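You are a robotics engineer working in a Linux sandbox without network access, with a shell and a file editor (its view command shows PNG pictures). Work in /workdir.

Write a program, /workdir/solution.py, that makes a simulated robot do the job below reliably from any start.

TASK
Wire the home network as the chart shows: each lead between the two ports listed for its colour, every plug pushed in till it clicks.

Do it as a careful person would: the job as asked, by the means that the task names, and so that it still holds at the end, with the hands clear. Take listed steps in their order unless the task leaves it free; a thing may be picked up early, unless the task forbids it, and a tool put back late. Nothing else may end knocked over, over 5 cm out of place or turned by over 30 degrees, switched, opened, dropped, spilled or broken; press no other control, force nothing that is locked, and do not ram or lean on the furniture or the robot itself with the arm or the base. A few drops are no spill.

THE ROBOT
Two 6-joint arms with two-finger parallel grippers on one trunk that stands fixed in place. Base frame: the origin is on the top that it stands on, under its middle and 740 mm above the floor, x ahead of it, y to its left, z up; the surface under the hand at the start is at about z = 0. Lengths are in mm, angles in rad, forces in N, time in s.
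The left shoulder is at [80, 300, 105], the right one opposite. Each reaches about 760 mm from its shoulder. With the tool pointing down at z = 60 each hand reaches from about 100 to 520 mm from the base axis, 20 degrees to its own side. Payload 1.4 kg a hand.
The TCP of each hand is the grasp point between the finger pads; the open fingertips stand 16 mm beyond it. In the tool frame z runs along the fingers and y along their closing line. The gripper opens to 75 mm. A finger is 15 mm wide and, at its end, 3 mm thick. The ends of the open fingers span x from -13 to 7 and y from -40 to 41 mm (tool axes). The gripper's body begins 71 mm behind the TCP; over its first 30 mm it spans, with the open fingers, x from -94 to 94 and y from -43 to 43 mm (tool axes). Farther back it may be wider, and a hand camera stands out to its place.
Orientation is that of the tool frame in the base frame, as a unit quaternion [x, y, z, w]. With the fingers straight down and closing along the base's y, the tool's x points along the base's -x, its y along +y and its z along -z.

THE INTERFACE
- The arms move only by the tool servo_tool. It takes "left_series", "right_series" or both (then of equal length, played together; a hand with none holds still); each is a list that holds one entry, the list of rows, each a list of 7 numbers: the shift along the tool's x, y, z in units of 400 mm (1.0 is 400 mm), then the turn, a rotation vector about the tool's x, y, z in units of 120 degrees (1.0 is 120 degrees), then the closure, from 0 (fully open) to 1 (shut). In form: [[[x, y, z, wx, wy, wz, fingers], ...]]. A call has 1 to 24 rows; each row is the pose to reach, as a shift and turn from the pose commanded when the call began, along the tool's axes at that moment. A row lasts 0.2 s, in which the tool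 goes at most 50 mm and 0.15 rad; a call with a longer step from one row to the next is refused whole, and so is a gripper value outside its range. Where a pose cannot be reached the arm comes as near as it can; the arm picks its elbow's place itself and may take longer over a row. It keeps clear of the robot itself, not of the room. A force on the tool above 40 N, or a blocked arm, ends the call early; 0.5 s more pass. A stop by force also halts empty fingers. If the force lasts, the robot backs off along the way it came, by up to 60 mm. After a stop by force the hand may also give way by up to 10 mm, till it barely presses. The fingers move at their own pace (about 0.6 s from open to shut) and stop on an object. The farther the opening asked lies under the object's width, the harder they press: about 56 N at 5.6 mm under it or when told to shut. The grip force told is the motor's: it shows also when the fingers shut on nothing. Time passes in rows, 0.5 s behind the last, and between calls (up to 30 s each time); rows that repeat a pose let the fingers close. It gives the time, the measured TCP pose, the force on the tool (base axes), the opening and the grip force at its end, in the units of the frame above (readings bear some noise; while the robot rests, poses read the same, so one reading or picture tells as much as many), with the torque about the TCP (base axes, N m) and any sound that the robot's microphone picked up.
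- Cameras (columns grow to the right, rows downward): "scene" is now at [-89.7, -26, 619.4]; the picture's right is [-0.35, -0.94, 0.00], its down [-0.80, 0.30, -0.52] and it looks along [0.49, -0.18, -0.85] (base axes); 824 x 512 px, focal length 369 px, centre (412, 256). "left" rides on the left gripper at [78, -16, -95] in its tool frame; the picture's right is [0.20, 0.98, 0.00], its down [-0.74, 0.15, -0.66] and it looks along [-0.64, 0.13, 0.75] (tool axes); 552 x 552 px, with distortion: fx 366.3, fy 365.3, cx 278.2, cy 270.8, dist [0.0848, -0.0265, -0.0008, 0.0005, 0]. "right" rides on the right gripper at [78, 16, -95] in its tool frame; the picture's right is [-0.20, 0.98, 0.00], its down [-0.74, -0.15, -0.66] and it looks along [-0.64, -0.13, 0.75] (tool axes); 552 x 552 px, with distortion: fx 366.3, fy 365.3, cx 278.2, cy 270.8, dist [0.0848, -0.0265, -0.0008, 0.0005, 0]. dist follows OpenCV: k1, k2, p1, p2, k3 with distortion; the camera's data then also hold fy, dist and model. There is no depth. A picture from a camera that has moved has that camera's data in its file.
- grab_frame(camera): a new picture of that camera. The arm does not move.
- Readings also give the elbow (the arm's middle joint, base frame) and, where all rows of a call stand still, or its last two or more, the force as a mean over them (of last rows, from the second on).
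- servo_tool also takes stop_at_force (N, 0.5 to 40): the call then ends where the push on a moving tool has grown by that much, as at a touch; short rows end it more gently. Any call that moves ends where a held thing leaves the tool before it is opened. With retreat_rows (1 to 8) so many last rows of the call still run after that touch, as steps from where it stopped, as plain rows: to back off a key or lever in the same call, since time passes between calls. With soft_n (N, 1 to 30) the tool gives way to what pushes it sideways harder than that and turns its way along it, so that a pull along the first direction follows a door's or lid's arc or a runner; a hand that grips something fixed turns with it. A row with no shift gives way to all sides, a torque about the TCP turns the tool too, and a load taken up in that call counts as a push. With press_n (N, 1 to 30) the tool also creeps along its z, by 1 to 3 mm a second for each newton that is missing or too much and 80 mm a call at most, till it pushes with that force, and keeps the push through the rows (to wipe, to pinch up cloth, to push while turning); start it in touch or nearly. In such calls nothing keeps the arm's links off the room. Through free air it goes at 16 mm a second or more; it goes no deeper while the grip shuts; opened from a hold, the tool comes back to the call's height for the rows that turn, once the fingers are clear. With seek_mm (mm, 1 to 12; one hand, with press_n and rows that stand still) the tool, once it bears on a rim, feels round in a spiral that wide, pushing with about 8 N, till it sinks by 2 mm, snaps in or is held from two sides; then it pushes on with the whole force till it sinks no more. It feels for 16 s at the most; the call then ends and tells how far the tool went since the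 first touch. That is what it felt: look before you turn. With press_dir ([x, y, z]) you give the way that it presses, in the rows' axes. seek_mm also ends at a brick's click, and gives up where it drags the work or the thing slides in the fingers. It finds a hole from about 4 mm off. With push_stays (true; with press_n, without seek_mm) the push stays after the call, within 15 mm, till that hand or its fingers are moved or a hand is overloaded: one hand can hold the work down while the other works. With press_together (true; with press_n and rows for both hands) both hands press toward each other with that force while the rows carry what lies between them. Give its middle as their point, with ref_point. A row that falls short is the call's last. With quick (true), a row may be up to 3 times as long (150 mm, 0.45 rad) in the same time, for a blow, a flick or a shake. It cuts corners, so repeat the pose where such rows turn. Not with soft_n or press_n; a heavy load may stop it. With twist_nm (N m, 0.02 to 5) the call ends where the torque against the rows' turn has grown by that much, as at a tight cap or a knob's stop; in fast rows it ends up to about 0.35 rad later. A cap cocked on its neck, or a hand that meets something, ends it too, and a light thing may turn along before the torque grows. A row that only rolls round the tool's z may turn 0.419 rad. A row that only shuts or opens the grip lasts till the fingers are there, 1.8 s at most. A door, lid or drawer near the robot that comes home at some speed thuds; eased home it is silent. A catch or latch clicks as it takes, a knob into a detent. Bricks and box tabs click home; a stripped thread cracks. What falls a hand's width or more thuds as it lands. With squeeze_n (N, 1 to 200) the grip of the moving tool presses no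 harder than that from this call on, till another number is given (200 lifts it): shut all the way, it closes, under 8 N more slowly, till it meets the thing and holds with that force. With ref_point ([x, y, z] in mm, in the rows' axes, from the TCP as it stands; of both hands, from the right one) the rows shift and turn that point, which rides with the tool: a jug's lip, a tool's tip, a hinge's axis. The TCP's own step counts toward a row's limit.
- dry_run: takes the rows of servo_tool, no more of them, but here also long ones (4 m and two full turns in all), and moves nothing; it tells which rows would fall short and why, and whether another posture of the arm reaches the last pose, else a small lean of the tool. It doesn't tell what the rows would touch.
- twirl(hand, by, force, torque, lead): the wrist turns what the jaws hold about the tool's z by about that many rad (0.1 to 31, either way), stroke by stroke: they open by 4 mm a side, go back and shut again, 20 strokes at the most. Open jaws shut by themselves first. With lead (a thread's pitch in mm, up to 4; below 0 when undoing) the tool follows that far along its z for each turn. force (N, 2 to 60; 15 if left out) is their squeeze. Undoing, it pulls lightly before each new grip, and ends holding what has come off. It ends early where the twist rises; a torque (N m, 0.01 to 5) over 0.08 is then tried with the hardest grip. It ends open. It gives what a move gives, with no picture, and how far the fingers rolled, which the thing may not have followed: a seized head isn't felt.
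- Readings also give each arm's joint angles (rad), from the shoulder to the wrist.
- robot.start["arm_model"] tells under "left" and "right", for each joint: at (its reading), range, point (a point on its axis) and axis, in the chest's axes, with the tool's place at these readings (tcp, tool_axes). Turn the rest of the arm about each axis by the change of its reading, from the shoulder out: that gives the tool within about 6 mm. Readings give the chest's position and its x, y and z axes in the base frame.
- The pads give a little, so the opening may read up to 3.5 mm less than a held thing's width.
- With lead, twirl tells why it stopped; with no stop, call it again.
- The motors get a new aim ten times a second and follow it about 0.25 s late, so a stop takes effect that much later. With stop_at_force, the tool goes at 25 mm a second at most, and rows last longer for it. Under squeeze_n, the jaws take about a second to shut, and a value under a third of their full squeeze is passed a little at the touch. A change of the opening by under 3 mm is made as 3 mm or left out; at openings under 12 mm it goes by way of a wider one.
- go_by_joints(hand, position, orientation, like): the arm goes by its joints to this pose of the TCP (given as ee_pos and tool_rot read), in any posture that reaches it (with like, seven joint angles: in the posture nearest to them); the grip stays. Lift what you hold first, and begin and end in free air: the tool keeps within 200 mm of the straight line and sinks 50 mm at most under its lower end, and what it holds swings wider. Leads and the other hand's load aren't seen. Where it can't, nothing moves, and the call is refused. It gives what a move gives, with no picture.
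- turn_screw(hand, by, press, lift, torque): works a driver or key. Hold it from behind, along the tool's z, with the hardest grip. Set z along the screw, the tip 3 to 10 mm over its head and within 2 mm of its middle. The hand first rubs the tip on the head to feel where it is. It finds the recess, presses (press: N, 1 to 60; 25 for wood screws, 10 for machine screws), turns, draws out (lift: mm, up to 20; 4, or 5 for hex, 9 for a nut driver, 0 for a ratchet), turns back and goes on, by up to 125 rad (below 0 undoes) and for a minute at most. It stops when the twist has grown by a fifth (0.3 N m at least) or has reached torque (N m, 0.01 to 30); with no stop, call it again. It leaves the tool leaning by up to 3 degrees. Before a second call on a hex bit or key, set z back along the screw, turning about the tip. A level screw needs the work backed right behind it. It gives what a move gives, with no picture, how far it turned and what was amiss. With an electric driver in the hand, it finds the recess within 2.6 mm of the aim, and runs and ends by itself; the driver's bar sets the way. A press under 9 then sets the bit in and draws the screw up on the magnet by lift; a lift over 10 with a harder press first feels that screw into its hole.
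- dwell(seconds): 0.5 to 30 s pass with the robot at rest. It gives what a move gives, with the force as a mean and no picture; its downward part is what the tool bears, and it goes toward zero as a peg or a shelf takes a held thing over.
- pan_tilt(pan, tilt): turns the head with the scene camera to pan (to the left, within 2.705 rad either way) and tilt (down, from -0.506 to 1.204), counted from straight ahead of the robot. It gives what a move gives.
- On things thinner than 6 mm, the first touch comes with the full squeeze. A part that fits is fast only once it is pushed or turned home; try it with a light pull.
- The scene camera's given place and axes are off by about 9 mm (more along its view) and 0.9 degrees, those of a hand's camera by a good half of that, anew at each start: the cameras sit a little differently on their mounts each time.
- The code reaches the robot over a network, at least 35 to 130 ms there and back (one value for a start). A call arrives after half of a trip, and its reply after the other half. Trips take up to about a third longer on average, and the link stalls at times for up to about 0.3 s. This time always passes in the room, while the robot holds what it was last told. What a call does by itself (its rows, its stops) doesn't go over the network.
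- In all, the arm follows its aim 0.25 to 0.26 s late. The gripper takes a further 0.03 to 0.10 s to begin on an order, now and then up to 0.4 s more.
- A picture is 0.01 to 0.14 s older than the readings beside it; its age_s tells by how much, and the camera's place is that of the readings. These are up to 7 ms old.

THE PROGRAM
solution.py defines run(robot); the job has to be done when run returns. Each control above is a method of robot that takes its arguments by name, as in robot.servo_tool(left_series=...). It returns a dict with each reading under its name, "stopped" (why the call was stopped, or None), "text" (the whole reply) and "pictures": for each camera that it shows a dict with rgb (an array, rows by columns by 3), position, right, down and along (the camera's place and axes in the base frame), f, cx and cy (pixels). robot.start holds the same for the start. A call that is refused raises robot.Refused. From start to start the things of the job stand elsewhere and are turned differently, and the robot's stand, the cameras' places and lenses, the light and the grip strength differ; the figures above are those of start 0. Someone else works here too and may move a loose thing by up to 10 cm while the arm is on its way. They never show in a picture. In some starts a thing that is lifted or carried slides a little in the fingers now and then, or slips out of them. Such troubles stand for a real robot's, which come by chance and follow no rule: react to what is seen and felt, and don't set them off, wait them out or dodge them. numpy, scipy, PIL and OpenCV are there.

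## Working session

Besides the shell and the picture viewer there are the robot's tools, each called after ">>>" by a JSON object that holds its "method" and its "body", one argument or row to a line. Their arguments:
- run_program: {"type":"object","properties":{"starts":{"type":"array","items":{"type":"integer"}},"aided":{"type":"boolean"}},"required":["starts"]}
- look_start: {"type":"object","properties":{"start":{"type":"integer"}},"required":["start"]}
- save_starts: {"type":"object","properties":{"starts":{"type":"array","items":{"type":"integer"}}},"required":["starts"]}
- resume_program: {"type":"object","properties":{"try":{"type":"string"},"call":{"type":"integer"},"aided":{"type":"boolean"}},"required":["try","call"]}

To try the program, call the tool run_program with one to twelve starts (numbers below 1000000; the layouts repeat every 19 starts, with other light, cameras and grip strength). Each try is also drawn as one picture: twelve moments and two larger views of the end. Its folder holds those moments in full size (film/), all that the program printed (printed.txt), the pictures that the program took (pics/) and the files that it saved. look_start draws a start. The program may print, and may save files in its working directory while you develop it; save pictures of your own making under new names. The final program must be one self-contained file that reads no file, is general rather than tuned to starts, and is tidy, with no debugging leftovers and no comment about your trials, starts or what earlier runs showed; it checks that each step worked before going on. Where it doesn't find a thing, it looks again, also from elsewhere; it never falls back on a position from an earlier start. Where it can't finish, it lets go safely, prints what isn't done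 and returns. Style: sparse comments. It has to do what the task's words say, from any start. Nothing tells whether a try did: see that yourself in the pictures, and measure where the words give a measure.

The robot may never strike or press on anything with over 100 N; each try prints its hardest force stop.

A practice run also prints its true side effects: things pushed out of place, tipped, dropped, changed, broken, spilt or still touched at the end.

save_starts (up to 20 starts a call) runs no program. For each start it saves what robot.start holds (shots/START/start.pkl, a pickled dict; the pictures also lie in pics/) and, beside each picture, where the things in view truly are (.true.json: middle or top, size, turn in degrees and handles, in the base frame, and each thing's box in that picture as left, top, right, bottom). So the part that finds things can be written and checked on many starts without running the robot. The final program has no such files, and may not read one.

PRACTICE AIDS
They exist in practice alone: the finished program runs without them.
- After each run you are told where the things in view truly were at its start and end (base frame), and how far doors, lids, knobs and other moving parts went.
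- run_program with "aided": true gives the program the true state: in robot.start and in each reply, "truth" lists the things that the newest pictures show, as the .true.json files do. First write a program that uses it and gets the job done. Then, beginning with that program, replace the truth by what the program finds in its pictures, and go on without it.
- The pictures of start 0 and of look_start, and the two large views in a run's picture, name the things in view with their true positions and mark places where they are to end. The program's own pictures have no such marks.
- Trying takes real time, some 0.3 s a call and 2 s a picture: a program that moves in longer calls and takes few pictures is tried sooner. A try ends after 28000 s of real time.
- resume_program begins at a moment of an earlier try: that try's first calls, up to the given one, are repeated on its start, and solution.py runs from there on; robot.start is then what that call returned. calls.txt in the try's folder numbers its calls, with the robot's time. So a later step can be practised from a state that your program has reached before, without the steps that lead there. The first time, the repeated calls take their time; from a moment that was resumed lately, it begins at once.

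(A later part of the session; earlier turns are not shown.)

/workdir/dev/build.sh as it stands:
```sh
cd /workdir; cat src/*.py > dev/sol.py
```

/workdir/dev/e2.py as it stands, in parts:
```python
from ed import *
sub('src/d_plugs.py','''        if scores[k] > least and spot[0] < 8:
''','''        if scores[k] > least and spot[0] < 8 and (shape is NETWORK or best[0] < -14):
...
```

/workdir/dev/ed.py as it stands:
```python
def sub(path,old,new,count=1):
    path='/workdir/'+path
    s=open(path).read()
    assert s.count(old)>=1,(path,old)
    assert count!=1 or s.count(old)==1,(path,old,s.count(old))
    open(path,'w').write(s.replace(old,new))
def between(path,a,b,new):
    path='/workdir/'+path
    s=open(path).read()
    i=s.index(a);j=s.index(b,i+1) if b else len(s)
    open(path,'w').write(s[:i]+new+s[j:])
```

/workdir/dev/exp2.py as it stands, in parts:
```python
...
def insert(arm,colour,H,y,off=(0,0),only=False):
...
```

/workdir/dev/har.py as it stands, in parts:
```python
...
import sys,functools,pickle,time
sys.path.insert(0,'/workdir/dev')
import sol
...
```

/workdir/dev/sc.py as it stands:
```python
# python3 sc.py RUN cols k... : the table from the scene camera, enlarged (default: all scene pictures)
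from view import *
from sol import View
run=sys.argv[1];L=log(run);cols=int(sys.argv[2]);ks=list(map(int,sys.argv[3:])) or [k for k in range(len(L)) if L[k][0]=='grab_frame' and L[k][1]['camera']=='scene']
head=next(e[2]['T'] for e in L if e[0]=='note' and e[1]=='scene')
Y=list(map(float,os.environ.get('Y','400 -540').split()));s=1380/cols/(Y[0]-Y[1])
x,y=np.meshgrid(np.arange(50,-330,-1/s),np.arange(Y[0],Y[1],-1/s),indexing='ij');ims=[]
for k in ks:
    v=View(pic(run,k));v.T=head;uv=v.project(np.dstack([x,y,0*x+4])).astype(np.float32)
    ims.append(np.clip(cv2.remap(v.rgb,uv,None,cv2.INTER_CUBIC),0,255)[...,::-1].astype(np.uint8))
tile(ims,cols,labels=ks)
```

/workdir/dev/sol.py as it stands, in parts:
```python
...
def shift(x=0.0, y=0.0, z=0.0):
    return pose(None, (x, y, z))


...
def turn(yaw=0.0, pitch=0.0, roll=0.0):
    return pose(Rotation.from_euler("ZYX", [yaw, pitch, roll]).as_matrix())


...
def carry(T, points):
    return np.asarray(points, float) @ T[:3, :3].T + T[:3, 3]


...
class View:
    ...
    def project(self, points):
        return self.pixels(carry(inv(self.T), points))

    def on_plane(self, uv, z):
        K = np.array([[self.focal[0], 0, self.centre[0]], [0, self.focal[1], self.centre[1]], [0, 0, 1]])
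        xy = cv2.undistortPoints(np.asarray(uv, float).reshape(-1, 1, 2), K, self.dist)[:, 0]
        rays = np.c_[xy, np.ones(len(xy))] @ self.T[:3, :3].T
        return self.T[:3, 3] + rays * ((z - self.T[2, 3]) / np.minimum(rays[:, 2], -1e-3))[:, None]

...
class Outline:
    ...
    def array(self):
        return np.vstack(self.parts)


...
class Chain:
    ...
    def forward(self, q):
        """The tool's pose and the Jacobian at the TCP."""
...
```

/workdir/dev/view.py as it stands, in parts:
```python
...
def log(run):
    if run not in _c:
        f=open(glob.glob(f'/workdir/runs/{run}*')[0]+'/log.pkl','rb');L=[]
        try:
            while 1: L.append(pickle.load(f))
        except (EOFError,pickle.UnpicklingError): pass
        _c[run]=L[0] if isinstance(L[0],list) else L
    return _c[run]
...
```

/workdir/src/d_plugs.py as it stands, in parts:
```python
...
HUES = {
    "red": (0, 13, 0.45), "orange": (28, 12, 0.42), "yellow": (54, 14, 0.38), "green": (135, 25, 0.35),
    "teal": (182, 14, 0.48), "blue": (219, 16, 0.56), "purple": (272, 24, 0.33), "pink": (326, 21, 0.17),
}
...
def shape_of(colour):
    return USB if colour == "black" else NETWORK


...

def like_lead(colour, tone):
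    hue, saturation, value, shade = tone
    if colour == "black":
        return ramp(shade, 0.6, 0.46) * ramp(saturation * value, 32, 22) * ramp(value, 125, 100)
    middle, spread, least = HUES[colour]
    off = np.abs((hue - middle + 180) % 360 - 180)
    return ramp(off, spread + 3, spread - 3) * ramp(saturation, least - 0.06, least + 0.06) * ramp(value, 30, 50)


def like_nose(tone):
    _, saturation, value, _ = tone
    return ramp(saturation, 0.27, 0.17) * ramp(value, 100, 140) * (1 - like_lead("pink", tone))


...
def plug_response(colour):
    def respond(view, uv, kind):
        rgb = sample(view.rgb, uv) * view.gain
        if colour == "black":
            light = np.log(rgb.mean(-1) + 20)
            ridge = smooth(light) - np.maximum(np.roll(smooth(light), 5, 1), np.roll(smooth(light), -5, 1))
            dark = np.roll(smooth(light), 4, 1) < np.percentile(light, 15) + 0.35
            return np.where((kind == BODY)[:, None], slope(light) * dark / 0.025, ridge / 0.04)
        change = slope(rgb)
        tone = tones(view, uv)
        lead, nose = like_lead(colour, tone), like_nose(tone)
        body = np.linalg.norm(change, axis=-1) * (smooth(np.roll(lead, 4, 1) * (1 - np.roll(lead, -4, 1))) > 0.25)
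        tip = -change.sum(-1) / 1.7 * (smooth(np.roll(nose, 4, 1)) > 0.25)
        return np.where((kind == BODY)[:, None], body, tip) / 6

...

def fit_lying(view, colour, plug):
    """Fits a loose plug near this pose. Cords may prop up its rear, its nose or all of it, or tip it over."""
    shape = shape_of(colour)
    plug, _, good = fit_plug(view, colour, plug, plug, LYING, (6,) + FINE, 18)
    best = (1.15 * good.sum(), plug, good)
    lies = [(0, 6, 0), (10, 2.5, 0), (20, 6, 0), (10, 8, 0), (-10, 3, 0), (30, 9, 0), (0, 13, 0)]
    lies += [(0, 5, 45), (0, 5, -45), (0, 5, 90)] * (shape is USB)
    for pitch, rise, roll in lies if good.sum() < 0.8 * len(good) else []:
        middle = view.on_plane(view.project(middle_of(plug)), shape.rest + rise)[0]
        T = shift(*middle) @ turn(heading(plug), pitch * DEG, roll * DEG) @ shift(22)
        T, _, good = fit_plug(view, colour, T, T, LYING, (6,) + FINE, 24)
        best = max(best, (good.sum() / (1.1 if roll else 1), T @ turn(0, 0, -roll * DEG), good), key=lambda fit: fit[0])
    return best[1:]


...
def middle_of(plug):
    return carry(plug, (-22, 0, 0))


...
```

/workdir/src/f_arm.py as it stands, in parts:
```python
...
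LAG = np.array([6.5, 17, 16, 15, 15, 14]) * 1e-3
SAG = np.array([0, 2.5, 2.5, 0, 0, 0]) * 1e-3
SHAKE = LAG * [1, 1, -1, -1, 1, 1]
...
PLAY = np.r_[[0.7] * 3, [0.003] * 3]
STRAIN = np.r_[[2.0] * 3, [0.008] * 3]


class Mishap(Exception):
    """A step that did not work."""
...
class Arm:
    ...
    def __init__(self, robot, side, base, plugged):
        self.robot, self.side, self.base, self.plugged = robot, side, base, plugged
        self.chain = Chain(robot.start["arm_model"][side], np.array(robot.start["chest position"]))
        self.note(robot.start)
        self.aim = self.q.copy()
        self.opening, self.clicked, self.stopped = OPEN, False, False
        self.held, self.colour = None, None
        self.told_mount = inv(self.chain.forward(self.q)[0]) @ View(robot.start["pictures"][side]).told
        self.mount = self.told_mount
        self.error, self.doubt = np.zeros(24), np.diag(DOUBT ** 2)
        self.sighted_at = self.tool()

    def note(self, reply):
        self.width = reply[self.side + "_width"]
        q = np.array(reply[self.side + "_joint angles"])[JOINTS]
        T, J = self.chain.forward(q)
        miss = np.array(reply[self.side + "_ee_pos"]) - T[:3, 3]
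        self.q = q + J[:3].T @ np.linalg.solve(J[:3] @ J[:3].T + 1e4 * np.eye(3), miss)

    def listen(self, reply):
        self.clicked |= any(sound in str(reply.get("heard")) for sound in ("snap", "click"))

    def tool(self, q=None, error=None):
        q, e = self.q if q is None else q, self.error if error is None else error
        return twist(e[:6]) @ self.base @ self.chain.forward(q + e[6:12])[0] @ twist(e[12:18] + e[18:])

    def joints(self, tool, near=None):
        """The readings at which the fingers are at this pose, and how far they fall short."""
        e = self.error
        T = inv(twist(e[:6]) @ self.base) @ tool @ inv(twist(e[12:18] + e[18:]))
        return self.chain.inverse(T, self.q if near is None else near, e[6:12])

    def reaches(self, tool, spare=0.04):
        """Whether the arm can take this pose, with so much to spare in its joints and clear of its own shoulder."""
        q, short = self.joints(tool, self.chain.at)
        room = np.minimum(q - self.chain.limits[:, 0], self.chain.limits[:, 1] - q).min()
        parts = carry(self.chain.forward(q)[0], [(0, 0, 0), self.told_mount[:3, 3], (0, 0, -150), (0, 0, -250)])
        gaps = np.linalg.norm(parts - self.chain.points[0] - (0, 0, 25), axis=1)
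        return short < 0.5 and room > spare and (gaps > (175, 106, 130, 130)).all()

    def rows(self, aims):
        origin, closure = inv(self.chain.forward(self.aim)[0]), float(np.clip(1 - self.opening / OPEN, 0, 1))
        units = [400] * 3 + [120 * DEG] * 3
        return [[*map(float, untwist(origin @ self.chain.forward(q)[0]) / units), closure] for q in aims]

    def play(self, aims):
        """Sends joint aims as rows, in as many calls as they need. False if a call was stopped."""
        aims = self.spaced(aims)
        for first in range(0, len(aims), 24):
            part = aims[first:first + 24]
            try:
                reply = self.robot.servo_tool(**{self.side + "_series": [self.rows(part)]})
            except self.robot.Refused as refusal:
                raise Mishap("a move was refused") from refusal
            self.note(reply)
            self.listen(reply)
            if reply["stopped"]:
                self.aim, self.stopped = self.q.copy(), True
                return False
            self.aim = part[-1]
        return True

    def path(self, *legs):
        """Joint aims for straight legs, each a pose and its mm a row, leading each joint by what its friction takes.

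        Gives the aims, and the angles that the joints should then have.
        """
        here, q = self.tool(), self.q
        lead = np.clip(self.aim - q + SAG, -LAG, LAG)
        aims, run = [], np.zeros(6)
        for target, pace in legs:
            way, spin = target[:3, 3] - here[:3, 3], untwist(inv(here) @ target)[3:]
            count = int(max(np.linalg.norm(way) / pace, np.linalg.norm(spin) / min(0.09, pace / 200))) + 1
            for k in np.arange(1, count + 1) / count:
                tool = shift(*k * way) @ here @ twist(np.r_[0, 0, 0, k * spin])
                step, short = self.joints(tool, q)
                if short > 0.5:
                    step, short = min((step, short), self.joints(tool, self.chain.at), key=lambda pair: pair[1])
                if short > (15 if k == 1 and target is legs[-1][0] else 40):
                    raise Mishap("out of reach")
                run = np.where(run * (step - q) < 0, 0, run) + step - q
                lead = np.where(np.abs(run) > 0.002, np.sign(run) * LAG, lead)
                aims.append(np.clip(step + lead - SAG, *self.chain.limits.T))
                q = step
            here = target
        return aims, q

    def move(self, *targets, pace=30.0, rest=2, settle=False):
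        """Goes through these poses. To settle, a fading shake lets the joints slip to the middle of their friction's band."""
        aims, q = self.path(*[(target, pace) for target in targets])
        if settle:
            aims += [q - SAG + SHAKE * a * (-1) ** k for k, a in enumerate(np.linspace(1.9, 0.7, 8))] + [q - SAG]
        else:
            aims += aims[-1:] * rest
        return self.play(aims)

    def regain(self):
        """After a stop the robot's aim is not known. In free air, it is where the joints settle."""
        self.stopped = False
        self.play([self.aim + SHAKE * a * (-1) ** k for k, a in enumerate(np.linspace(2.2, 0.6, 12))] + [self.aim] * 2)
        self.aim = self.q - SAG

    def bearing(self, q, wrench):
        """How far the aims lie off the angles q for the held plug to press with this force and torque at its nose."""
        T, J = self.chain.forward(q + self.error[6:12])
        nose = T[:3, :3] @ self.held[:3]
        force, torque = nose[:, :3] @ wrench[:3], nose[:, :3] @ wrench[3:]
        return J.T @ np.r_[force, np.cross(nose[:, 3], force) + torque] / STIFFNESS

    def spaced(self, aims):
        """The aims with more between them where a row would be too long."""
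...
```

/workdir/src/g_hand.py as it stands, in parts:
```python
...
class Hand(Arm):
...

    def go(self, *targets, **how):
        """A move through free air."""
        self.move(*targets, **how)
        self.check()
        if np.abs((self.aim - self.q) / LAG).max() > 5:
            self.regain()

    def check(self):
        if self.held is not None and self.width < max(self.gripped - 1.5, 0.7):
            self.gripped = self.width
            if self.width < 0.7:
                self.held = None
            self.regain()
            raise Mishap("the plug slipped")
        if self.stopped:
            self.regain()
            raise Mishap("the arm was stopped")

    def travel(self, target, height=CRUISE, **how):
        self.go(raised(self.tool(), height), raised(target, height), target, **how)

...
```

```bash
cd /workdir/dev; cat > /tmp/e1.py <<'E'
import sys;sys.path.insert(0,'/workdir/dev')
from ed import *
F='src/f_arm.py'
sub(F,'''STRAIN = np.r_[[2.0] * 3, [0.008] * 3]
''','''STRAIN = np.r_[[2.0] * 3, [0.008] * 3]
# Points of the hand, each with the distance that it must keep from the post under the shoulder.
HULL = np.array([(-25, 0, -52, 181), (96, 22, -108, 115), (-74, 0, -83, 123), (50, 0, -130, 127)])
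''')
sub(F,'''        self.aim = self.q.copy()
        self.opening,''','''        self.aim, self.adrift = self.q.copy(), True
        self.opening,''')
between(F,'    def reaches(','    def rows(','''    def reaches(self, tool, spare=0.04):
        """Whether the arm can take this pose, with so much to spare in its joints and clear of the robot's posts."""
        q, short = self.joints(tool, self.chain.at)
        room = np.minimum(q - self.chain.limits[:, 0], self.chain.limits[:, 1] - q).min()
        x, y, z = carry(self.chain.forward(q)[0], HULL[:, :3] * (1, np.sign(self.told_mount[1, 3]), 1)).T
        shoulder = np.linalg.norm([x - 27, y - self.chain.points[0, 1], np.maximum(z - 73, 0)], axis=0)
        return short < 0.5 and room > spare and (np.minimum(shoulder, np.hypot(x + 12, y) + 56) > HULL[:, 3]).all()

''')
between(F,'    def play(','    def path(','''    def align(self):
        """Tells the arm its aim outright. Rows count from that aim, which is not known after a call that fell short."""
        T = self.chain.forward(self.aim)[0]
        with suppress(self.robot.Refused):
            reply = self.robot.go_by_joints(hand=self.side, position=T[:3, 3].tolist(), like=np.insert(self.aim, 2, 0).tolist(),
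                                            orientation=Rotation.from_matrix(T[:3, :3]).as_quat().tolist())
            self.note(reply)
            self.listen(reply)
            self.adrift = bool(reply["stopped"])

    def play(self, aims):
        """Sends joint aims as rows, in as many calls as they need. False if a call was stopped."""
        while aims:
            if self.adrift:
                self.align()
            aims = self.spaced(aims)
            part, aims = aims[:24], aims[24:]
            try:
                reply = self.robot.servo_tool(**{self.side + "_series": [self.rows(part)]})
            except self.robot.Refused as refusal:
                raise Mishap("a move was refused") from refusal
            self.note(reply)
            self.listen(reply)
            self.aim = part[-1]
            if reply["stopped"] or "out of reach" in reply["text"]:
                self.aim, self.adrift = self.q.copy(), True
            if reply["stopped"]:
                self.stopped = True
                return False
        return True

''')
between(F,'        aims, q = self.path(*[(target, pace)','    def bearing(','''        aims, q = self.path(*[(target, pace) for target in targets])
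        if not settle:
            return self.play(aims + aims[-1:] * rest)
        shake = [q - SAG + SHAKE * a * (-1) ** k for k, a in enumerate(np.linspace(1.9, 0.7, 8))] + [q - SAG]
        if self.play(aims + shake) and np.linalg.norm((self.tool() - self.tool(q))[:3, 3]) > 3.5:
            self.adrift = True
            self.play(shake)

''')
sub(F,'''            return self.play(aims + aims[-1:] * rest)
''','''            self.play(aims + aims[-1:] * rest)
            return
''')
G='src/g_hand.py'
between(G,'    def go(self','    def travel(','''    def go(self, *targets, **how):
        """A move through free air."""
        self.move(*targets, **how)
        self.adrift |= np.abs((self.aim - self.q) / LAG).max() > 5
        self.check()

    def check(self):
        stopped, self.stopped = self.stopped, False
        if self.held is not None and self.width < max(self.gripped - 1.5, 0.7):
            self.gripped = self.width
            if self.width < 0.7:
                self.held = None
            raise Mishap("the plug slipped")
        if stopped:
            raise Mishap("the arm was stopped")

''')
sub(G,'''        if self.stopped:
            self.regain()

    def lay''','''        self.stopped = False

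    def lay''')

D='src/d_plugs.py'
sub(D,'''def like_lead(colour, tone):
''','''def like_lead(colour, tone, shaded=False):
    """How much a tone is that of a lead. In the shade, the table's light shifts the hues that are far from its own."""
''')
sub(D,'''    middle, spread, least = HUES[colour]
''','''    middle, spread, least = HUES[colour]
    if shaded:
        spread = np.clip(0.42 * abs((middle - 25) % 360 - 180), spread, 2.6 * spread)
''')
sub(D,'lead, nose = like_lead(colour, tone), like_nose(tone)','lead, nose = like_lead(colour, tone, True), like_nose(tone)')
sub(D,'''def fit_lying(view, colour, plug):''','''def grounded(view, colour, plug, floor=0.0):
    """One picture tells a plug's distance poorly. Where it seems to be about on the table or under it, it is on it."""
    rest = floor + shape_of(colour).rest
    if middle_of(plug)[2] > rest + 1.5:
        return plug
    nose, rear = view.on_plane(view.project(carry(plug, [(-4, 0, 0), (-40, 0, 0)])), rest)
    return shift(*view.on_plane(view.project(middle_of(plug)), rest)[0]) @ turn(np.arctan2(*(nose - rear)[1::-1])) @ shift(22)


def fit_lying(view, colour, plug):''')
sub(D,'''    return best[1:]
''','''    return grounded(view, colour, best[1]), best[2]
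''')
E
python3 /tmp/e1.py; sh build.sh; grep -n "regain" ../src/* har.py
```

```text
har.py:58:    watch(Arm,'look',False,after_look);watch(Arm,'picture',False,after_picture);watch(Arm,'regain')
```

```bash
cd /workdir/dev; sed -i "s/watch(Arm,'regain')/watch(Arm,'align',False,lambda r,a:'REFUSED' if a.adrift else '')/" har.py; for s in 38 44 45 43 48; do echo == $s; python3 su.py 034_start$s 0 12 | cut -c1-200; done; python3 - <<'E'
from view import *
for s in(38,44):
    L=log(f'034_start{s}');print([k for k in range(len(L)) if L[k][0]=='grab_frame' and L[k][1]['camera']=='scene'])
E
```

```text
== 38
ok 153 gre>lay pur>sw7 pur>paC pin>sw6 pin>paE
370 teal R <-123 -426 5|-2 -2> at6 room3.3 w13.0 > sw8.*
ok 418 tea>lay bla>baUSB
491 black R <-60 -332 1|48 0> w15.0 > seUSB..... push w14.8*
ok 545 tea>seLAN blu>paD
636 blue R <-120 -62 9|63 1> at6 room0.6 w13.1 > sw5.... push w12.9*
ok 694 ora>paA ora>sw4 red>lay yel>sw1 yel>fiLAN
896 red L <-185 231 3|-3 -2> w13.0 > moLAN.... push w0.0 !!push_home:slipped
ok 996 red>moLAN red>fiWAN
1081 green R <-163 -109 6|8 -1> ANY at-36 w2.9 SIDE lay<-200 40 6|48 0>
1106 green R <-148 -116 3|-0 1> at-2 room2.6 w13.1 > paB.*
ok 1154 gre>sw3
== 44
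ok 165 gre>lay pin>lay pur>sw7 pur>paC
369 pink R <-83 -262 4|22 0> room-0.8 !!pick:no room for fing
383 pink R <-83 -262 4|22 0> ANY shallow w13.3 lay<-164 -256 6|0 0>
613 pink L <-165 -264 18|-9 -7> w13.3 > sw6. !!plug_in:missed its port lay<-60 -47 6|-1 0>
1046 pink L <-38 -53 9|-7 -2> ANY w13.3 lay<-200 -288 6|-82 0> STOP
1419 pink L <-202 -282 18|-91 -4> L L L w12.6 > sw6..*
ok 1468 pin>lay pin>paE tea>sw8
1604 teal R <-87 -419 2|-77 1> light ANY w13.3 lay<-152 -352 6|-77 0>
1705 black R <-92 -351 6|24 4> room1.2 w0.0 STOP !!pick:grip missed
ok 1738 bla>baUSB
1776 black R <-108 -317 1|67 -0> w14.8 > seUSB.... push w15.2*
1827 teal R <-170 -349 7|-84 -1> h22 w12.9 > seLAN.... push w12.9*
== 45
ok 172 gre>lay pin>lay
291 purple R <-1 -106 6|-1 -1> light ANY L L L w12.9 lay<-200 -320 6|-90 0>
351 purple R <-96 -149 6|-29 -2> w13.2 > sw7.* !!move_plug:no place to lay 
455 purple R <-221 -312 8|-136 3> light h180 ANY shallow w12.9 INV lay<-92 -224 6|-35 0>
ok 496 pur>paC
690 pink R <-141 -224 6|21 -0> room0.2 COV !!pick:no room for fing
704 pink R <-141 -224 6|21 -0> ANY at-31 COV w1.5 SIDE lay<-204 -208 6|0 0>
754 pink R <-174 -150 7|41 -1> L L w12.6 > sw6..*
801 pink R <-152 -254 6|-61 -3> room-0.3 !!pick:no room for fing
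816 pink R <-152 -254 6|-61 -3> ANY shallow w12.9 lay<-44 -312 6|-35 0>
850 pink R <-51 -321 1|-52 7> room1.2 L L L w12.9 > paE....*
919 teal R <-108 -418 2|22 1> room1.2 L L L w0.0 !!pick:grip missed
== 43
ok 155 gre>lay pur>sw7 pur>paC pin>sw6 pin>paE tea>sw8 bla>baUSB
462 black R <-44 -314 -1|43 0> at6 COV w15.0 > seUSB..... !!plug_in:missed its port lay<-60 -396 4|-0 0>
544 black R <-85 -384 -2|-139 0> light h25 ANY w15.0 lay<-28 -376 4|35 0>
652 black R <-60 -394 -2|113 -1> h-22 !!pick:is not there
744 black R <-62 -394 -1|113 -1> light h-25 ANY w17.0 !!pick:grip missed
830 black R <-61 -401 2|107 1> h-22 at2 room3.0 w14.8 > seUSB........ !!plug_in:missed its port lay<-60 -395 4|-1 0>
935 black R <-77 -362 5|77 2> COV w1.0 !!pick:grip missed
978 black R <-69 -363 -1|73 7> COV w15.2
1007 black R <-69 -363 -1|73 7> light COV w15.8 roll<-92 -386 44|30 0>
1036 black R <-84 -363 3|94 -1> w5.5 !!pick:grip missed
ok 1083 bla>lay
1122 black R <-38 -375 5|60 1> at-2 w14.8 > seUSB....... !!plug_in:missed its port lay<-60 -395 4|-1 0>
== 48
ok 160 gre>lay pur>sw7 pur>paC pin>sw6
571 pink R <-26 -278 5|-42 -2> room-0.8 COV !!pick:no room for fing
585 pink R <-26 -278 5|-42 -2> ANY at12 shallow room1.0 COV w12.9 lay<-44 -312 6|-35 0>
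ok 622 pin>paE tea>sw8
776 black R <-113 -307 2|18 1> room1.2 COV L L w14.6 > baUSB !!plug_in:missed its port lay<-60 -455 4|0 0>
858 black R <-58 -427 5|8 1> COV w15.0 > baUSB.... !!plug_in:missed its port lay<-60 -467 4|-1 0>
944 black R <-83 -445 4|-3 2> light ANY COV w15.0 lay<-112 -472 4|0 0>
983 black R <-117 -475 4|-7 2> w15.0
1001 black R <-117 -475 4|-7 2> light w15.3 roll<-116 -469 36|0 0>
ok 1035 bla>baUSB bla>seUSB
1141 teal R <-56 -460 4|-69 -2> at2 room1.2 w13.3 > seLAN..... push w13.3*
ok 1210 blu>paD
[2, 132, 152, 272, 401, 417, 539, 576, 679, 769, 785, 888, 1068, 1080, 1255]
[2, 141, 164, 210, 351, 382, 432, 731, 1045, 1126, 1467, 1590, 1603, 1819, 1870, 1967, 2052, 2066, 2114, 2208, 2274, 2285, 2381, 2444, 2502, 2645]
```

```bash
cd /workdir/dev; python3 sc.py 034_start38 3 152 272 401 417 539 576 679 769 785 888 1068 1255
```

```text
(no output)
```

View /workdir/v/m.png

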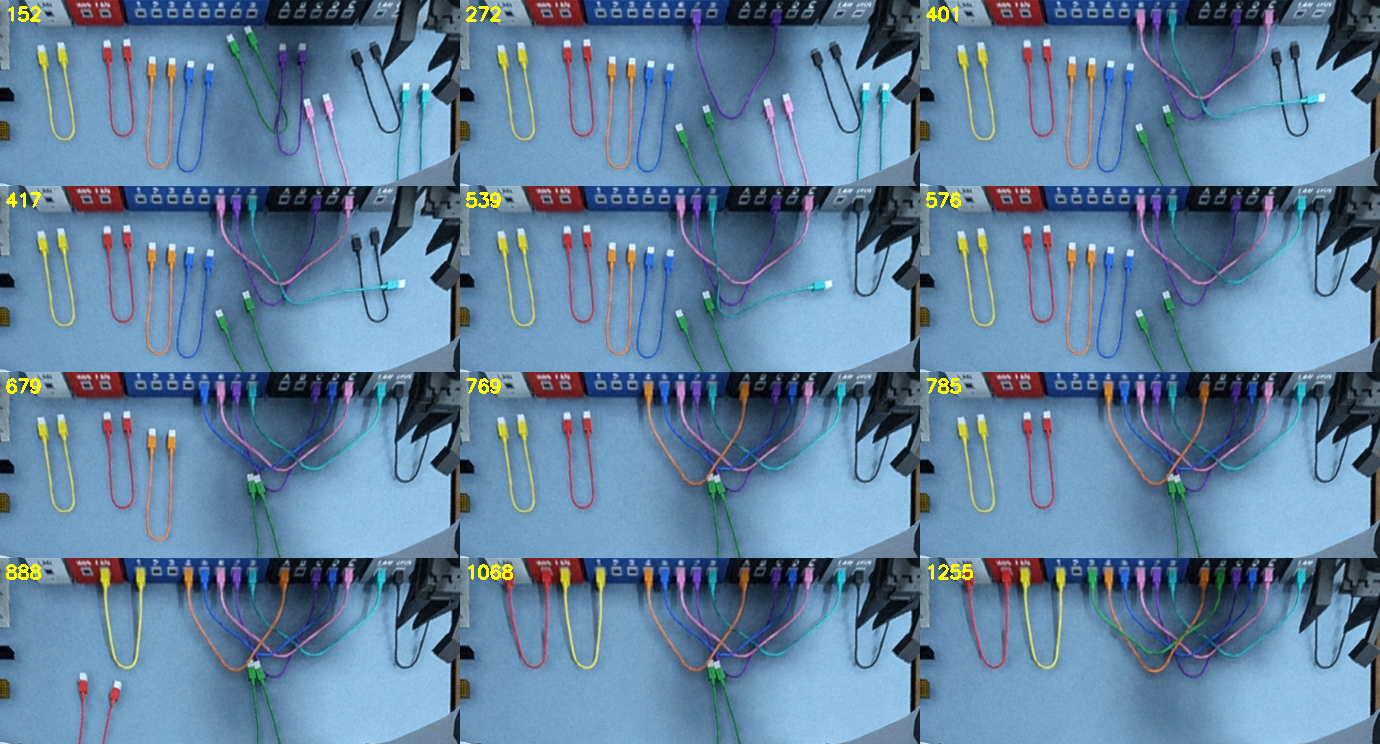

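```bash
cd /workdir/dev; cat la.py | head -30; python3 la.py 034 | cut -c1-170 | grep -v -i "yellow\|^red\| red " | head -90
```

```text
# python3 la.py NNN: where the mate landed after a first insertion
import sys,re,glob
def P(s):
    v=[float(x) for x in s.replace('|','').split()];return '%5.0f %4.0f %2.0f|%4.0f'%tuple(v[:4])
rows=[]
for d in sorted(glob.glob(f'/workdir/runs/{sys.argv[1]}_*')):
    L=open(d+'/trace.txt').read().split('\n');done=set()
    for i,l in enumerate(L):
        w=l.split()
        if len(w)>4 and w[2]=='landing' and w[3] not in done and L[i+1].split()[2]=='pick':
            c=w[3];m=re.findall(r'<(.*?)>',l);first=re.findall(r'<(.*?)>',L[i+1])[0];ok=None
            for j in range(i+1,len(L)):
                u=L[j].split()
                if len(u)<4: break
                if ok is None and 'MISHAP' in L[j] or u[2]=='turn_over' and ok is None: break
                if 'snap' in L[j]: ok=True
                if ok and u[2]=='pick' and u[4]==c:
                    s=''
                    for k in range(j+1,min(j+40,len(L))):
                        x=L[k].split()
                        if x[2]=='fingers': s+=' room'+x[4].strip('()').split(',')[4]+' COV'*('COV' in L[k])
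                        if x[2]=='shut': s+=' w'+x[-1]
                        if 'MISHAP' in L[k]: s+=' !!'+L[k].split('MISHAP')[1][:18];break
                        if 'snap' in L[k] : s+=' OK';break
                        if x[2]=='locate':break
                    rows.append((c,d.split('start')[1],P(first),P(m[0]),P(m[1]),P(re.findall(r'<(.*?)>',L[j])[0]),s));done.add(c);break
for r in sorted(rows): print(r[0][:4],r[1],'F',r[2],' M',r[3],' pred',r[4],' got',r[5],r[6])
blac 38 F   -37 -363  3|   6  M   -47 -324  2|   9  pred   -57 -310  2|  57  got   -60 -332  1|  48  room5.46 w15.0 w14.8 OK
blac 39 F   -98 -358  3|   3  M   -96 -321  4|   3  pred  -110 -292  4|  77  got  -108 -298  2|  69  room4.34 w15.1 !! the plug missed i
blac 40 F   -26 -360  2|   5  M   -35 -319  2|  11  pred   -44 -306  2|  54  got    -3 -317  4|  22  room5.46 w14.0 !! the plug slipped
blac 42 F  -183 -173  3| -11  M  -224 -230  1| -44  pred  -239 -217  1| 115  got   -38 -483  1| -54  room5.46 w15.2
blac 43 F   -33 -363  3|  -4  M   -31 -326  4|  -8  pred   -40 -306  4|  53  got   -44 -314 -1|  43  room5.46 COV w15.0 !! the plug missed i
blac 44 F   -76 -340  1|  30  M   -98 -308  2|  34  pred  -110 -292  2|  77  got  -108 -317  1|  67  room5.46 w14.8 w15.2 OK
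blac 46 F   -67 -447  2| -42  M  -199 -485  3| -96  pred  -265 -526  3|-137  got  -188 -507  3|-101  room4.98 w14.9 OK
blac 47 F  -130 -318  3|  10  M  -134 -303  4|   1  pred  -158 -282  4|  94  got  -137 -308  4|  78  room5.46 w15.0 w14.7 OK
blac 48 F  -113 -474  3|  13  M  -155 -376  3|  39  pred  -211 -301  3| 114  got  -121 -329  2|  70  room5.22 w14.6 OK
blac 51 F   -97 -392  2|  -5  M   -98 -330  2|   8  pred  -110 -292  2|  77  got  -105 -328  2|  65  room5.46 w14.8 w14.8 OK
blac 60 F   -56 -368  3|  -4  M   -57 -326  4|   0  pred   -69 -307  4|  61  got   -58 -337  2|  47  room5.46 w15.1 w15.1 OK
blue 38 F   -84  -29  5|  -8  M   -78   10  4|  -8  pred  -104   -0  4|  71  got  -120  -62  9|  63  room0.62 w13.1 w12.9 OK
blue 39 F   -70  -11  6|   5  M   -74   33  5|   9  pred  -106    0  5|  72  got  -114  -54  3|  67  room-0.80 !! no room for the f
blue 40 F  -159 -340  3| -60  M   -70 -264  4| -30  pred    13 -259  4|  -4  got   -10 -212  4|   8  room1.16 w12.6 w13.3 OK
blue 42 F   -24   -7  7|   4  M   -27   33  6|   5  pred   -71  -14  6|  64  got   -74  -83  6|  42  room-1.22 COV !! no room for the f
blue 43 F   -59    4  8|  -1  M   -55   44  5|  -1  pred   -95   -3  5|  69  got  -115  -67  6|  62  room0.11 !! no room for the f
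blue 44 F  -102  -17 11|  -0  M   -94    7  4|  -2  pred  -117    4  4|  74  got  -114  -28  5|  65  room5.50 w13.3 OK
blue 45 F   -24   11  6| -21  M    -8   49  5| -21  pred   -67  -16  5|  62  got  -108 -120  4|  39  room5.46 COV w13.2 !! the arm was stopp
blue 46 F  -108  -50  5| -27  M   -74  -28  5| -33  pred   -88   -6  5|  68  got   -80  -41  4|  51  room0.21 !! no room for the f
blue 47 F  -194   36  6|  34  M  -179  -72  4| -20  pred  -267 -219  4|-114  got  -140 -136 12| -85  room4.98 w13.3
blue 48 F  -155  -40  7|  -1  M  -151   -1  5|  -1  pred  -172   13  5|  87  got  -178  -21  6|  81  room5.46 w12.9 !! the plug missed i
blue 51 F   -21  -13  6|  22  M   -41   21  5|  25  pred   -73  -13  5|  64  got   -47   17 -1|  59  room5.46 w13.0 w13.2 OK
blue 60 F  -107  -23  6| -12  M   -87   -3  5| -20  pred  -108    1  5|  72  got  -146   10  5|  62  room5.46 w13.0 OK
gree 38 F  -148 -116  3|  -0  M  -197   34  4|  39  pred  -217   42  4|  98  got  -197   18  6|  89  room5.46 w13.0 OK
gree 40 F  -199 -132  4| -20  M  -183  -58  5|  -7  pred  -215   14  5|  98  got  -188  -37  7|  83  room5.46 w12.6
gree 42 F  -164  -97  5| -25  M  -225 -176 12| -43  pred  -247 -182 12|-106  got  -256 -194  8|-101  room4.95 w13.2 w13.0 OK
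gree 43 F  -202   38  3|  34  M  -171 -112  3|  -6  pred  -196 -173  3| -93  got  -173 -134  6| -71  room5.46 w12.5
gree 44 F  -266  -87  6|  -8  M  -263  -67  3| -14  pred  -312  -28  3| 129  got  -216  -29  4|  95  room5.46 w12.9
gree 45 F  -173 -110  4|  -8  M  -214   38  4|  31  pred  -237   48  4| 102  got  -202   14  5|  92  room5.46 w13.2 OK
gree 46 F  -168  -42  4|  43  M  -186   15  8|  41  pred  -204   22  8|  95  got   -41 -130 -2|  61  room2.56 w16.5 !! the grip missed
gree 47 F  -188 -113  5|  -5  M  -169  -52 10|  -1  pred  -194   16 10|  92  got  -179  -28 14|  66  room-0.75 !! no room for the f
gree 48 F  -133 -243 -2| -85  M  -197   22  4| 119  pred  -186   25  4|  90  got  -160    7 10| 107  room-1.22 !! no room for the f
gree 51 F  -271    9 -1|  72  M  -275   45  1| 106  pred  -278   44  1| 112  got  -290   29  1| 139  room5.46 w11.2 room5.46 w11.2
gree 60 F  -172   24 10|  -9  M  -169   35 11| -11  pred  -191   61 11|  91  got  -190  -50  8| 110  room5.46 w13.0 OK
oran 38 F   -74   49  7|  -3  M   -69   89  4|  -4  pred   -92   89  4|  69  got   -93   52  6|  62  room5.46 w13.1 OK
oran 39 F   -47   67  6|  -4  M   -43  107  5|  -5  pred   -77   83  5|  65  got   -79   42  8|  59  room5.46 w13.0 OK
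oran 40 F   -58   66  6|  -1  M   -60  107  5|  -2  pred   -89   88  5|  68  got   -49  125  5|  60  room-0.27 !! no room for the f
oran 42 F   -17   71  6|   8  M   -22  111  6|   8  pred   -62   75  6|  61  got   -67   67  6|  54  room-0.75 !! no room for the f
oran 43 F   -64   87  6|   0  M   -63  127  4|  -0  pred   -98   91  4|  70  got   -87   44  7|  57  room5.46 w13.0 OK
oran 44 F   -67   71  6|   9  M   -74  110  5|  10  pred  -101   92  5|  71  got   -94   52  8|  63  room5.46 COV w12.9 OK
oran 45 F  -114    1  5| -23  M   -80   65  3| -21  pred   -94   90  3|  69  got   -48   86  3|  52  room5.46 w12.9 OK
oran 46 F  -192 -109  3| -30  M  -186  -58  9|  -1  pred  -229   42  9| 102  got  -125  -50  4|  91  room-0.27 w13.2
oran 47 F  -210 -205  5| -27  M  -186  -16  4|  29  pred  -216   45  4|  98  got  -225    4  8|  92  room5.46 w12.9 OK
oran 48 F  -198 -255  6| -14  M  -218  -76  6|  34  pred  -309    5  6| 128  got  -226  -36  3| 101  room1.64 w12.9 OK
oran 51 F   -63   69  5|   1  M   -63  109  4|   2  pred   -93   89  4|  69  got   -88   60  4|  64  room5.46 w13.0 OK
pink 38 F  -155 -225  4|  14  M  -145 -263  4|  14  pred  -164 -291  4| -84  got  -152 -263  3| -72  room5.46 w13.1 OK
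pink 39 F  -184 -258  7| -32  M  -189 -281  6| -26  pred  -211 -293  6| -96  got  -209 -272  8| -79  room5.46 w13.0
pink 40 F  -140 -233  5|  34  M  -116 -266  4|  35  pred  -129 -300  4| -76  got  -126 -273  3| -63  room5.46 w13.0 OK
pink 42 F   -14 -286  7|  -0  M   -13 -326  6|  -0  pred   -55 -291  6| -60  got   -45 -297  5| -46  room1.16 w13.0 w13.0 OK
pink 43 F  -114 -258  5|  -7  M  -118 -297  4|  -8  pred  -136 -316  4| -78  got  -126 -286  2| -69  room5.46 w13.2 OK
pink 44 F  -202 -282 18| -91  M  -198 -283  3| -81  pred  -203 -283  3| -94  got  -193 -268  4| -91  room5.46 w12.9
pink 45 F  -174 -150  7|  41  M  -124 -242 10|  13  pred  -141 -268 10| -77  got  -152 -254  6| -61  room-0.27 !! no room for the f
pink 46 F   -33 -290  2|  26  M   -23 -338  6|  21  pred   -68 -298  6| -63  got   -13 -335  7| -32  room2.12 w13.2 w0.0 !! the plug slipped
pink 47 F   -34 -284  6|  19  M   -20 -322  5|  19  pred   -61 -294  5| -61  got  -117 -221  6| -35  room-0.75 !! no room for the f
pink 48 F   -32 -246  6|  29  M   -13 -281  6|  29  pred   -40 -281  6| -55  got   -26 -278  5| -42  room-0.75 COV !! no room for the f
pink 51 F   -69 -274  6|   2  M   -75 -305  4| -19  pred   -92 -309  4| -69  got  -136 -232  4| -76  room-0.75 !! no room for the f
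pink 60 F  -139 -228  5|  -8  M  -146 -268  6|  -9  pred  -165 -286  6| -84  got  -152 -270  7| -71  room5.46 w13.3 OK
purp 38 F   -45 -175  6|   1  M   -43 -215  5|   1  pred   -43 -237  5| -44  got   -37 -222  4| -30  room5.46 w13.0 OK
purp 39 F   -52  -50  5|  33  M  -159 -353  4| -76  pred  -162 -354  4| -84  got  -119 -279  6| -73  room5.46 w13.0
purp 40 F   -61 -175  7|  -4  M   -62 -216  4|  -5  pred   -54 -247  4| -48  got   -58 -223  5| -31  room5.46 w13.0 OK
purp 42 F  -123 -156  4|  12  M  -113 -196  4|  13  pred   -96 -276  4| -63  got  -118 -218  4| -36  room5.46 w13.0 OK
purp 43 F   -31 -198  6|  -4  M   -32 -238  5|  -4  pred   -39 -252  5| -46  got   -33 -243  4| -40  room5.46 w13.0 OK
purp 44 F   -49 -151  5| -18  M   -63 -189  6| -18  pred   -32 -225  6| -39  got   -62 -197  5| -40  room5.46 w12.9 OK
purp 45 F   -96 -149  6| -29  M  -213 -320 10|-101  pred  -211 -320 10| -96  got  -221 -312  8|-136  room5.46 w12.9
purp 46 F    -4 -149  6| -27  M   -21 -185  6| -25  pred   -10 -192  6| -28  got   -21 -181  5| -21  room5.46 w13.0 OK
purp 47 F   -83 -188  6| -12  M   -91 -227  5| -13  pred   -85 -270  5| -59  got   -90 -241  6| -50  room5.46 w12.9 OK
purp 48 F   -96 -144  5|  31  M   -75 -178  4|  31  pred   -45 -239  4| -45  got   -53 -207  6| -42  room5.46 w12.9 OK
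purp 51 F  -111 -150  5|  -9  M  -111 -192  5|  -9  pred   -84 -269  5| -59  got   -32 -225  6| -33  room5.46 w13.0 OK
purp 60 F   -44 -174  6|   1  M   -42 -214  5|   1  pred   -42 -235  5| -43  got   -34 -223  5| -28  room5.46 w13.0 OK
teal 38 F  -123 -426  5|  -2  M  -124 -467  4|  -3  pred  -156 -387  4| -83  got  -151 -423  5| -84  room5.46 w13.3
teal 39 F   -12  -95  7|  41  M  -106 -417  3| -76  pred  -116 -379  3| -74  got  -110 -417  2| -82  room5.46 w13.2
teal 40 F   -75 -460  5|   3  M   -72 -500  4|   3  pred  -124 -382  4| -76  got  -140 -467  7| -95  room1.16 w13.3 w13.0 OK
teal 42 F    -2 -433  7| -11  M    -7 -474  6| -12  pred   -77 -365  6| -65  got   -81 -404  6| -64  room5.46 w13.0
teal 43 F   -24 -455  6|  -5  M   -28 -495  6|  -6  pred   -95 -372  6| -69  got   -44 -371  4| -48  room5.46 w13.2 OK
teal 44 F   -19 -463  6|  -5  M   -22 -504  6|  -5  pred   -94 -372  6| -69  got   -87 -419  2| -77  room5.46 w13.3
teal 45 F  -101 -418  3|  21  M   -94 -458  5|  21  pred  -133 -383  5| -78  got  -186 -354  9| -88  room5.46 w13.2 OK
teal 46 F  -136 -297  5|  15  M  -121 -320  5|  20  pred  -137 -349  5| -77  got  -173 -356  6| -90  room5.50 w13.2 OK
teal 47 F   -34 -445  5|   7  M   -30 -486  5|   6  pred   -95 -372  5| -69  got  -100 -286  6| -61  room5.46 w12.9 OK
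teal 48 F   -24 -404  6|  -2  M   -27 -445  6|  -6  pred   -82 -367  6| -66  got   -56 -460  4| -69  room1.16 w13.3 w13.3 OK
teal 51 F  -124 -416  4|  35  M  -101 -449  4|  36  pred  -135 -384  4| -78  got   -96 -352  6| -53  room5.46 w13.0 w13.0 OK
teal 60 F  -104 -411  6|  16  M   -94 -449  7|  15  pred  -131 -383  7| -78  got   -96 -327  6| -60  room5.46 w13.0 OK
yell 38 F   -43  276  6|   7  M   -47  316  6|   7  pred   -61  332  6|  67  got   -78  271  8|  56  room5.46 w13.0 OK
yell 39 F   -67  196  7|  -2  M   -93  252  6|   5  pred  -106  284  6|  75  got   -35  235  5|  31  room5.46 w13.0 OK
yell 40 F  -135  218  6|  -7  M  -128  258  5|  -8  pred  -151  289  5|  91  got  -112  275  6|  72  room5.46 w13.0 OK
yell 42 F   -28  255  6| -34  M    -6  289  6| -34  pred   -19  308  6|  55  got   -30  274  4|  40  room5.46 w13.0 OK
yell 43 F   -60  269  6|   6  M   -64  309  5|   6  pred   -79  327  5|  71  got   -72  290  6|  41  room5.46 w13.0 OK
yell 44 F   -18  311  6|  20  M   -32  348  6|  20  pred   -58  330  6|  66  got   -69  300  0|  59  room0.11 !! no room for the f
yell 45 F   -92  239  6| -15  M   -81  278  5| -15  pred   -96  305  5|  74  got   -93  271  6|  63  room5.46 w13.2 OK
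yell 46 F    -3  246  6|  10  M   -11  286  6|  11  pred   -19  299  6|  53  got   -11  271  6|  34  room5.46 w13.0 OK
yell 47 F   -36  254  6| -37  M   -12  286  6| -38  pred   -22  310  6|  55  got   -56  251  6|  47  room5.46 w13.3 OK
```

```bash
cd /workdir/dev; for s in 43 40 39; do echo == $s; python3 su.py 034_start$s 0 22 black | cut -c1-170; done; grep -n "truly" -m2 ../runs/034_start43/*.txt | cut -c1-300; ls ../runs/034_start43
```

```text
== 43
428 black R <-33 -363 3|-4 0> at2 COV w15.0 > baUSB.*
462 black R <-44 -314 -1|43 0> at6 COV w15.0 > seUSB..... !!plug_in:missed its port lay<-60 -396 4|-0 0>
544 black R <-85 -384 -2|-139 0> light h25 ANY w15.0 lay<-28 -376 4|35 0>
652 black R <-60 -394 -2|113 -1> h-22 !!pick:is not there
744 black R <-62 -394 -1|113 -1> light h-25 ANY w17.0 !!pick:grip missed
830 black R <-61 -401 2|107 1> h-22 at2 room3.0 w14.8 > seUSB........ !!plug_in:missed its port lay<-60 -395 4|-1 0>
935 black R <-77 -362 5|77 2> COV w1.0 !!pick:grip missed
978 black R <-69 -363 -1|73 7> COV w15.2
1007 black R <-69 -363 -1|73 7> light COV w15.8 roll<-92 -386 44|30 0>
1036 black R <-84 -363 3|94 -1> w5.5 !!pick:grip missed
1083 black R <-91 -356 1|89 4> ANY w14.8 lay<-40 -384 4|35 0>
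1122 black R <-38 -375 5|60 1> at-2 w14.8 > seUSB....... !!plug_in:missed its port lay<-60 -395 4|-1 0>
1228 black R <-66 -366 3|69 2> w5.2 !!pick:grip missed
1328 black R <-68 -366 5|70 1> COV w14.8 > seUSB !!plug_in:has shifted betw lay<-60 -399 4|-0 0>
1387 black R <-65 -367 6|69 0> w5.8 !!pick:grip missed
1437 black R <-65 -366 6|70 -0> ANY w5.5 !!pick:grip missed
1483 black R <-64 -366 6|70 0> w4.5 !!pick:grip missed
3278 black R <-66 -371 5|69 1> w15.5 > seUSB....... push w15.0*
== 40
466 black R <-26 -360 2|5 0> w14.8 > baUSB...*
501 black R <-3 -317 4|22 0> L L L STOP w14.0 !!plug_end:slipped
536 black R <-2 -317 3|23 1> L L L STOP w19.4 !!pick:grip missed
572 black R <-2 -317 2|23 1> light ANY STOP !!pick:arm was stopped
590 black R <-2 -317 3|23 0> L L L STOP w17.6 !!pick:grip missed
633 black R <-2 -317 2|23 1> L L L STOP w20.2 !!pick:grip missed
677 black R <-3 -317 3|23 0> L L L STOP w1.4 !!pick:grip missed
721 black R <-2 -317 2|23 0> ANY L L L STOP w13.0 SIDE !!move_plug:slipped
756 black R <-1 -317 2|22 1> L L L STOP w7.9 SIDE
789 black R <-1 -317 2|22 1> light STOP !!pick:arm was stopped
810 black R <-2 -317 3|23 0> L L L STOP w20.5 !!pick:grip missed
843 black R <-2 -317 3|23 0> L L L STOP w20.2 !!pick:grip missed
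877 black R <-2 -317 2|23 1> ANY L L L w0.0 !!pick:grip missed
916 black R <-2 -317 2|23 1> L L L STOP w17.6 !!pick:grip missed
948 black R <-2 -317 2|23 1> L L L STOP w0.0 !!pick:grip missed
980 black R <-2 -317 3|23 1> L L L STOP w19.4 !!pick:grip missed
1015 black R <-2 -317 2|23 1> light ANY STOP !!pick:arm was stopped
1038 black R <-2 -317 3|23 1> ANY L L L STOP w16.9 !!pick:grip missed
1074 black R <-3 -317 3|23 1> ANY L L L w0.0 !!pick:grip missed
1101 black R <-2 -317 3|23 0> light ANY at-2 L STOP L !!descend:arm was stopped
1121 black R <-3 -318 3|22 1> ANY L L L STOP w19.8 !!pick:grip missed
6977 black R <-3 -317 2|32 0> at6 room-0.5 COV !!pick:no room for fing
== 39
2352 black R <-98 -358 3|3 1> h22 room2.8 w14.8 > baUSB......*
2434 black R <-108 -298 2|69 0> at6 w15.1 > seUSB........ !!plug_in:missed its port lay<-60 -396 4|0 0>
2523 black R <-27 -364 4|29 1> w15.1 > seUSB...*
calls.txt
film
film.png
log.pkl
pics
printed.txt
solution.py
trace.txt
```

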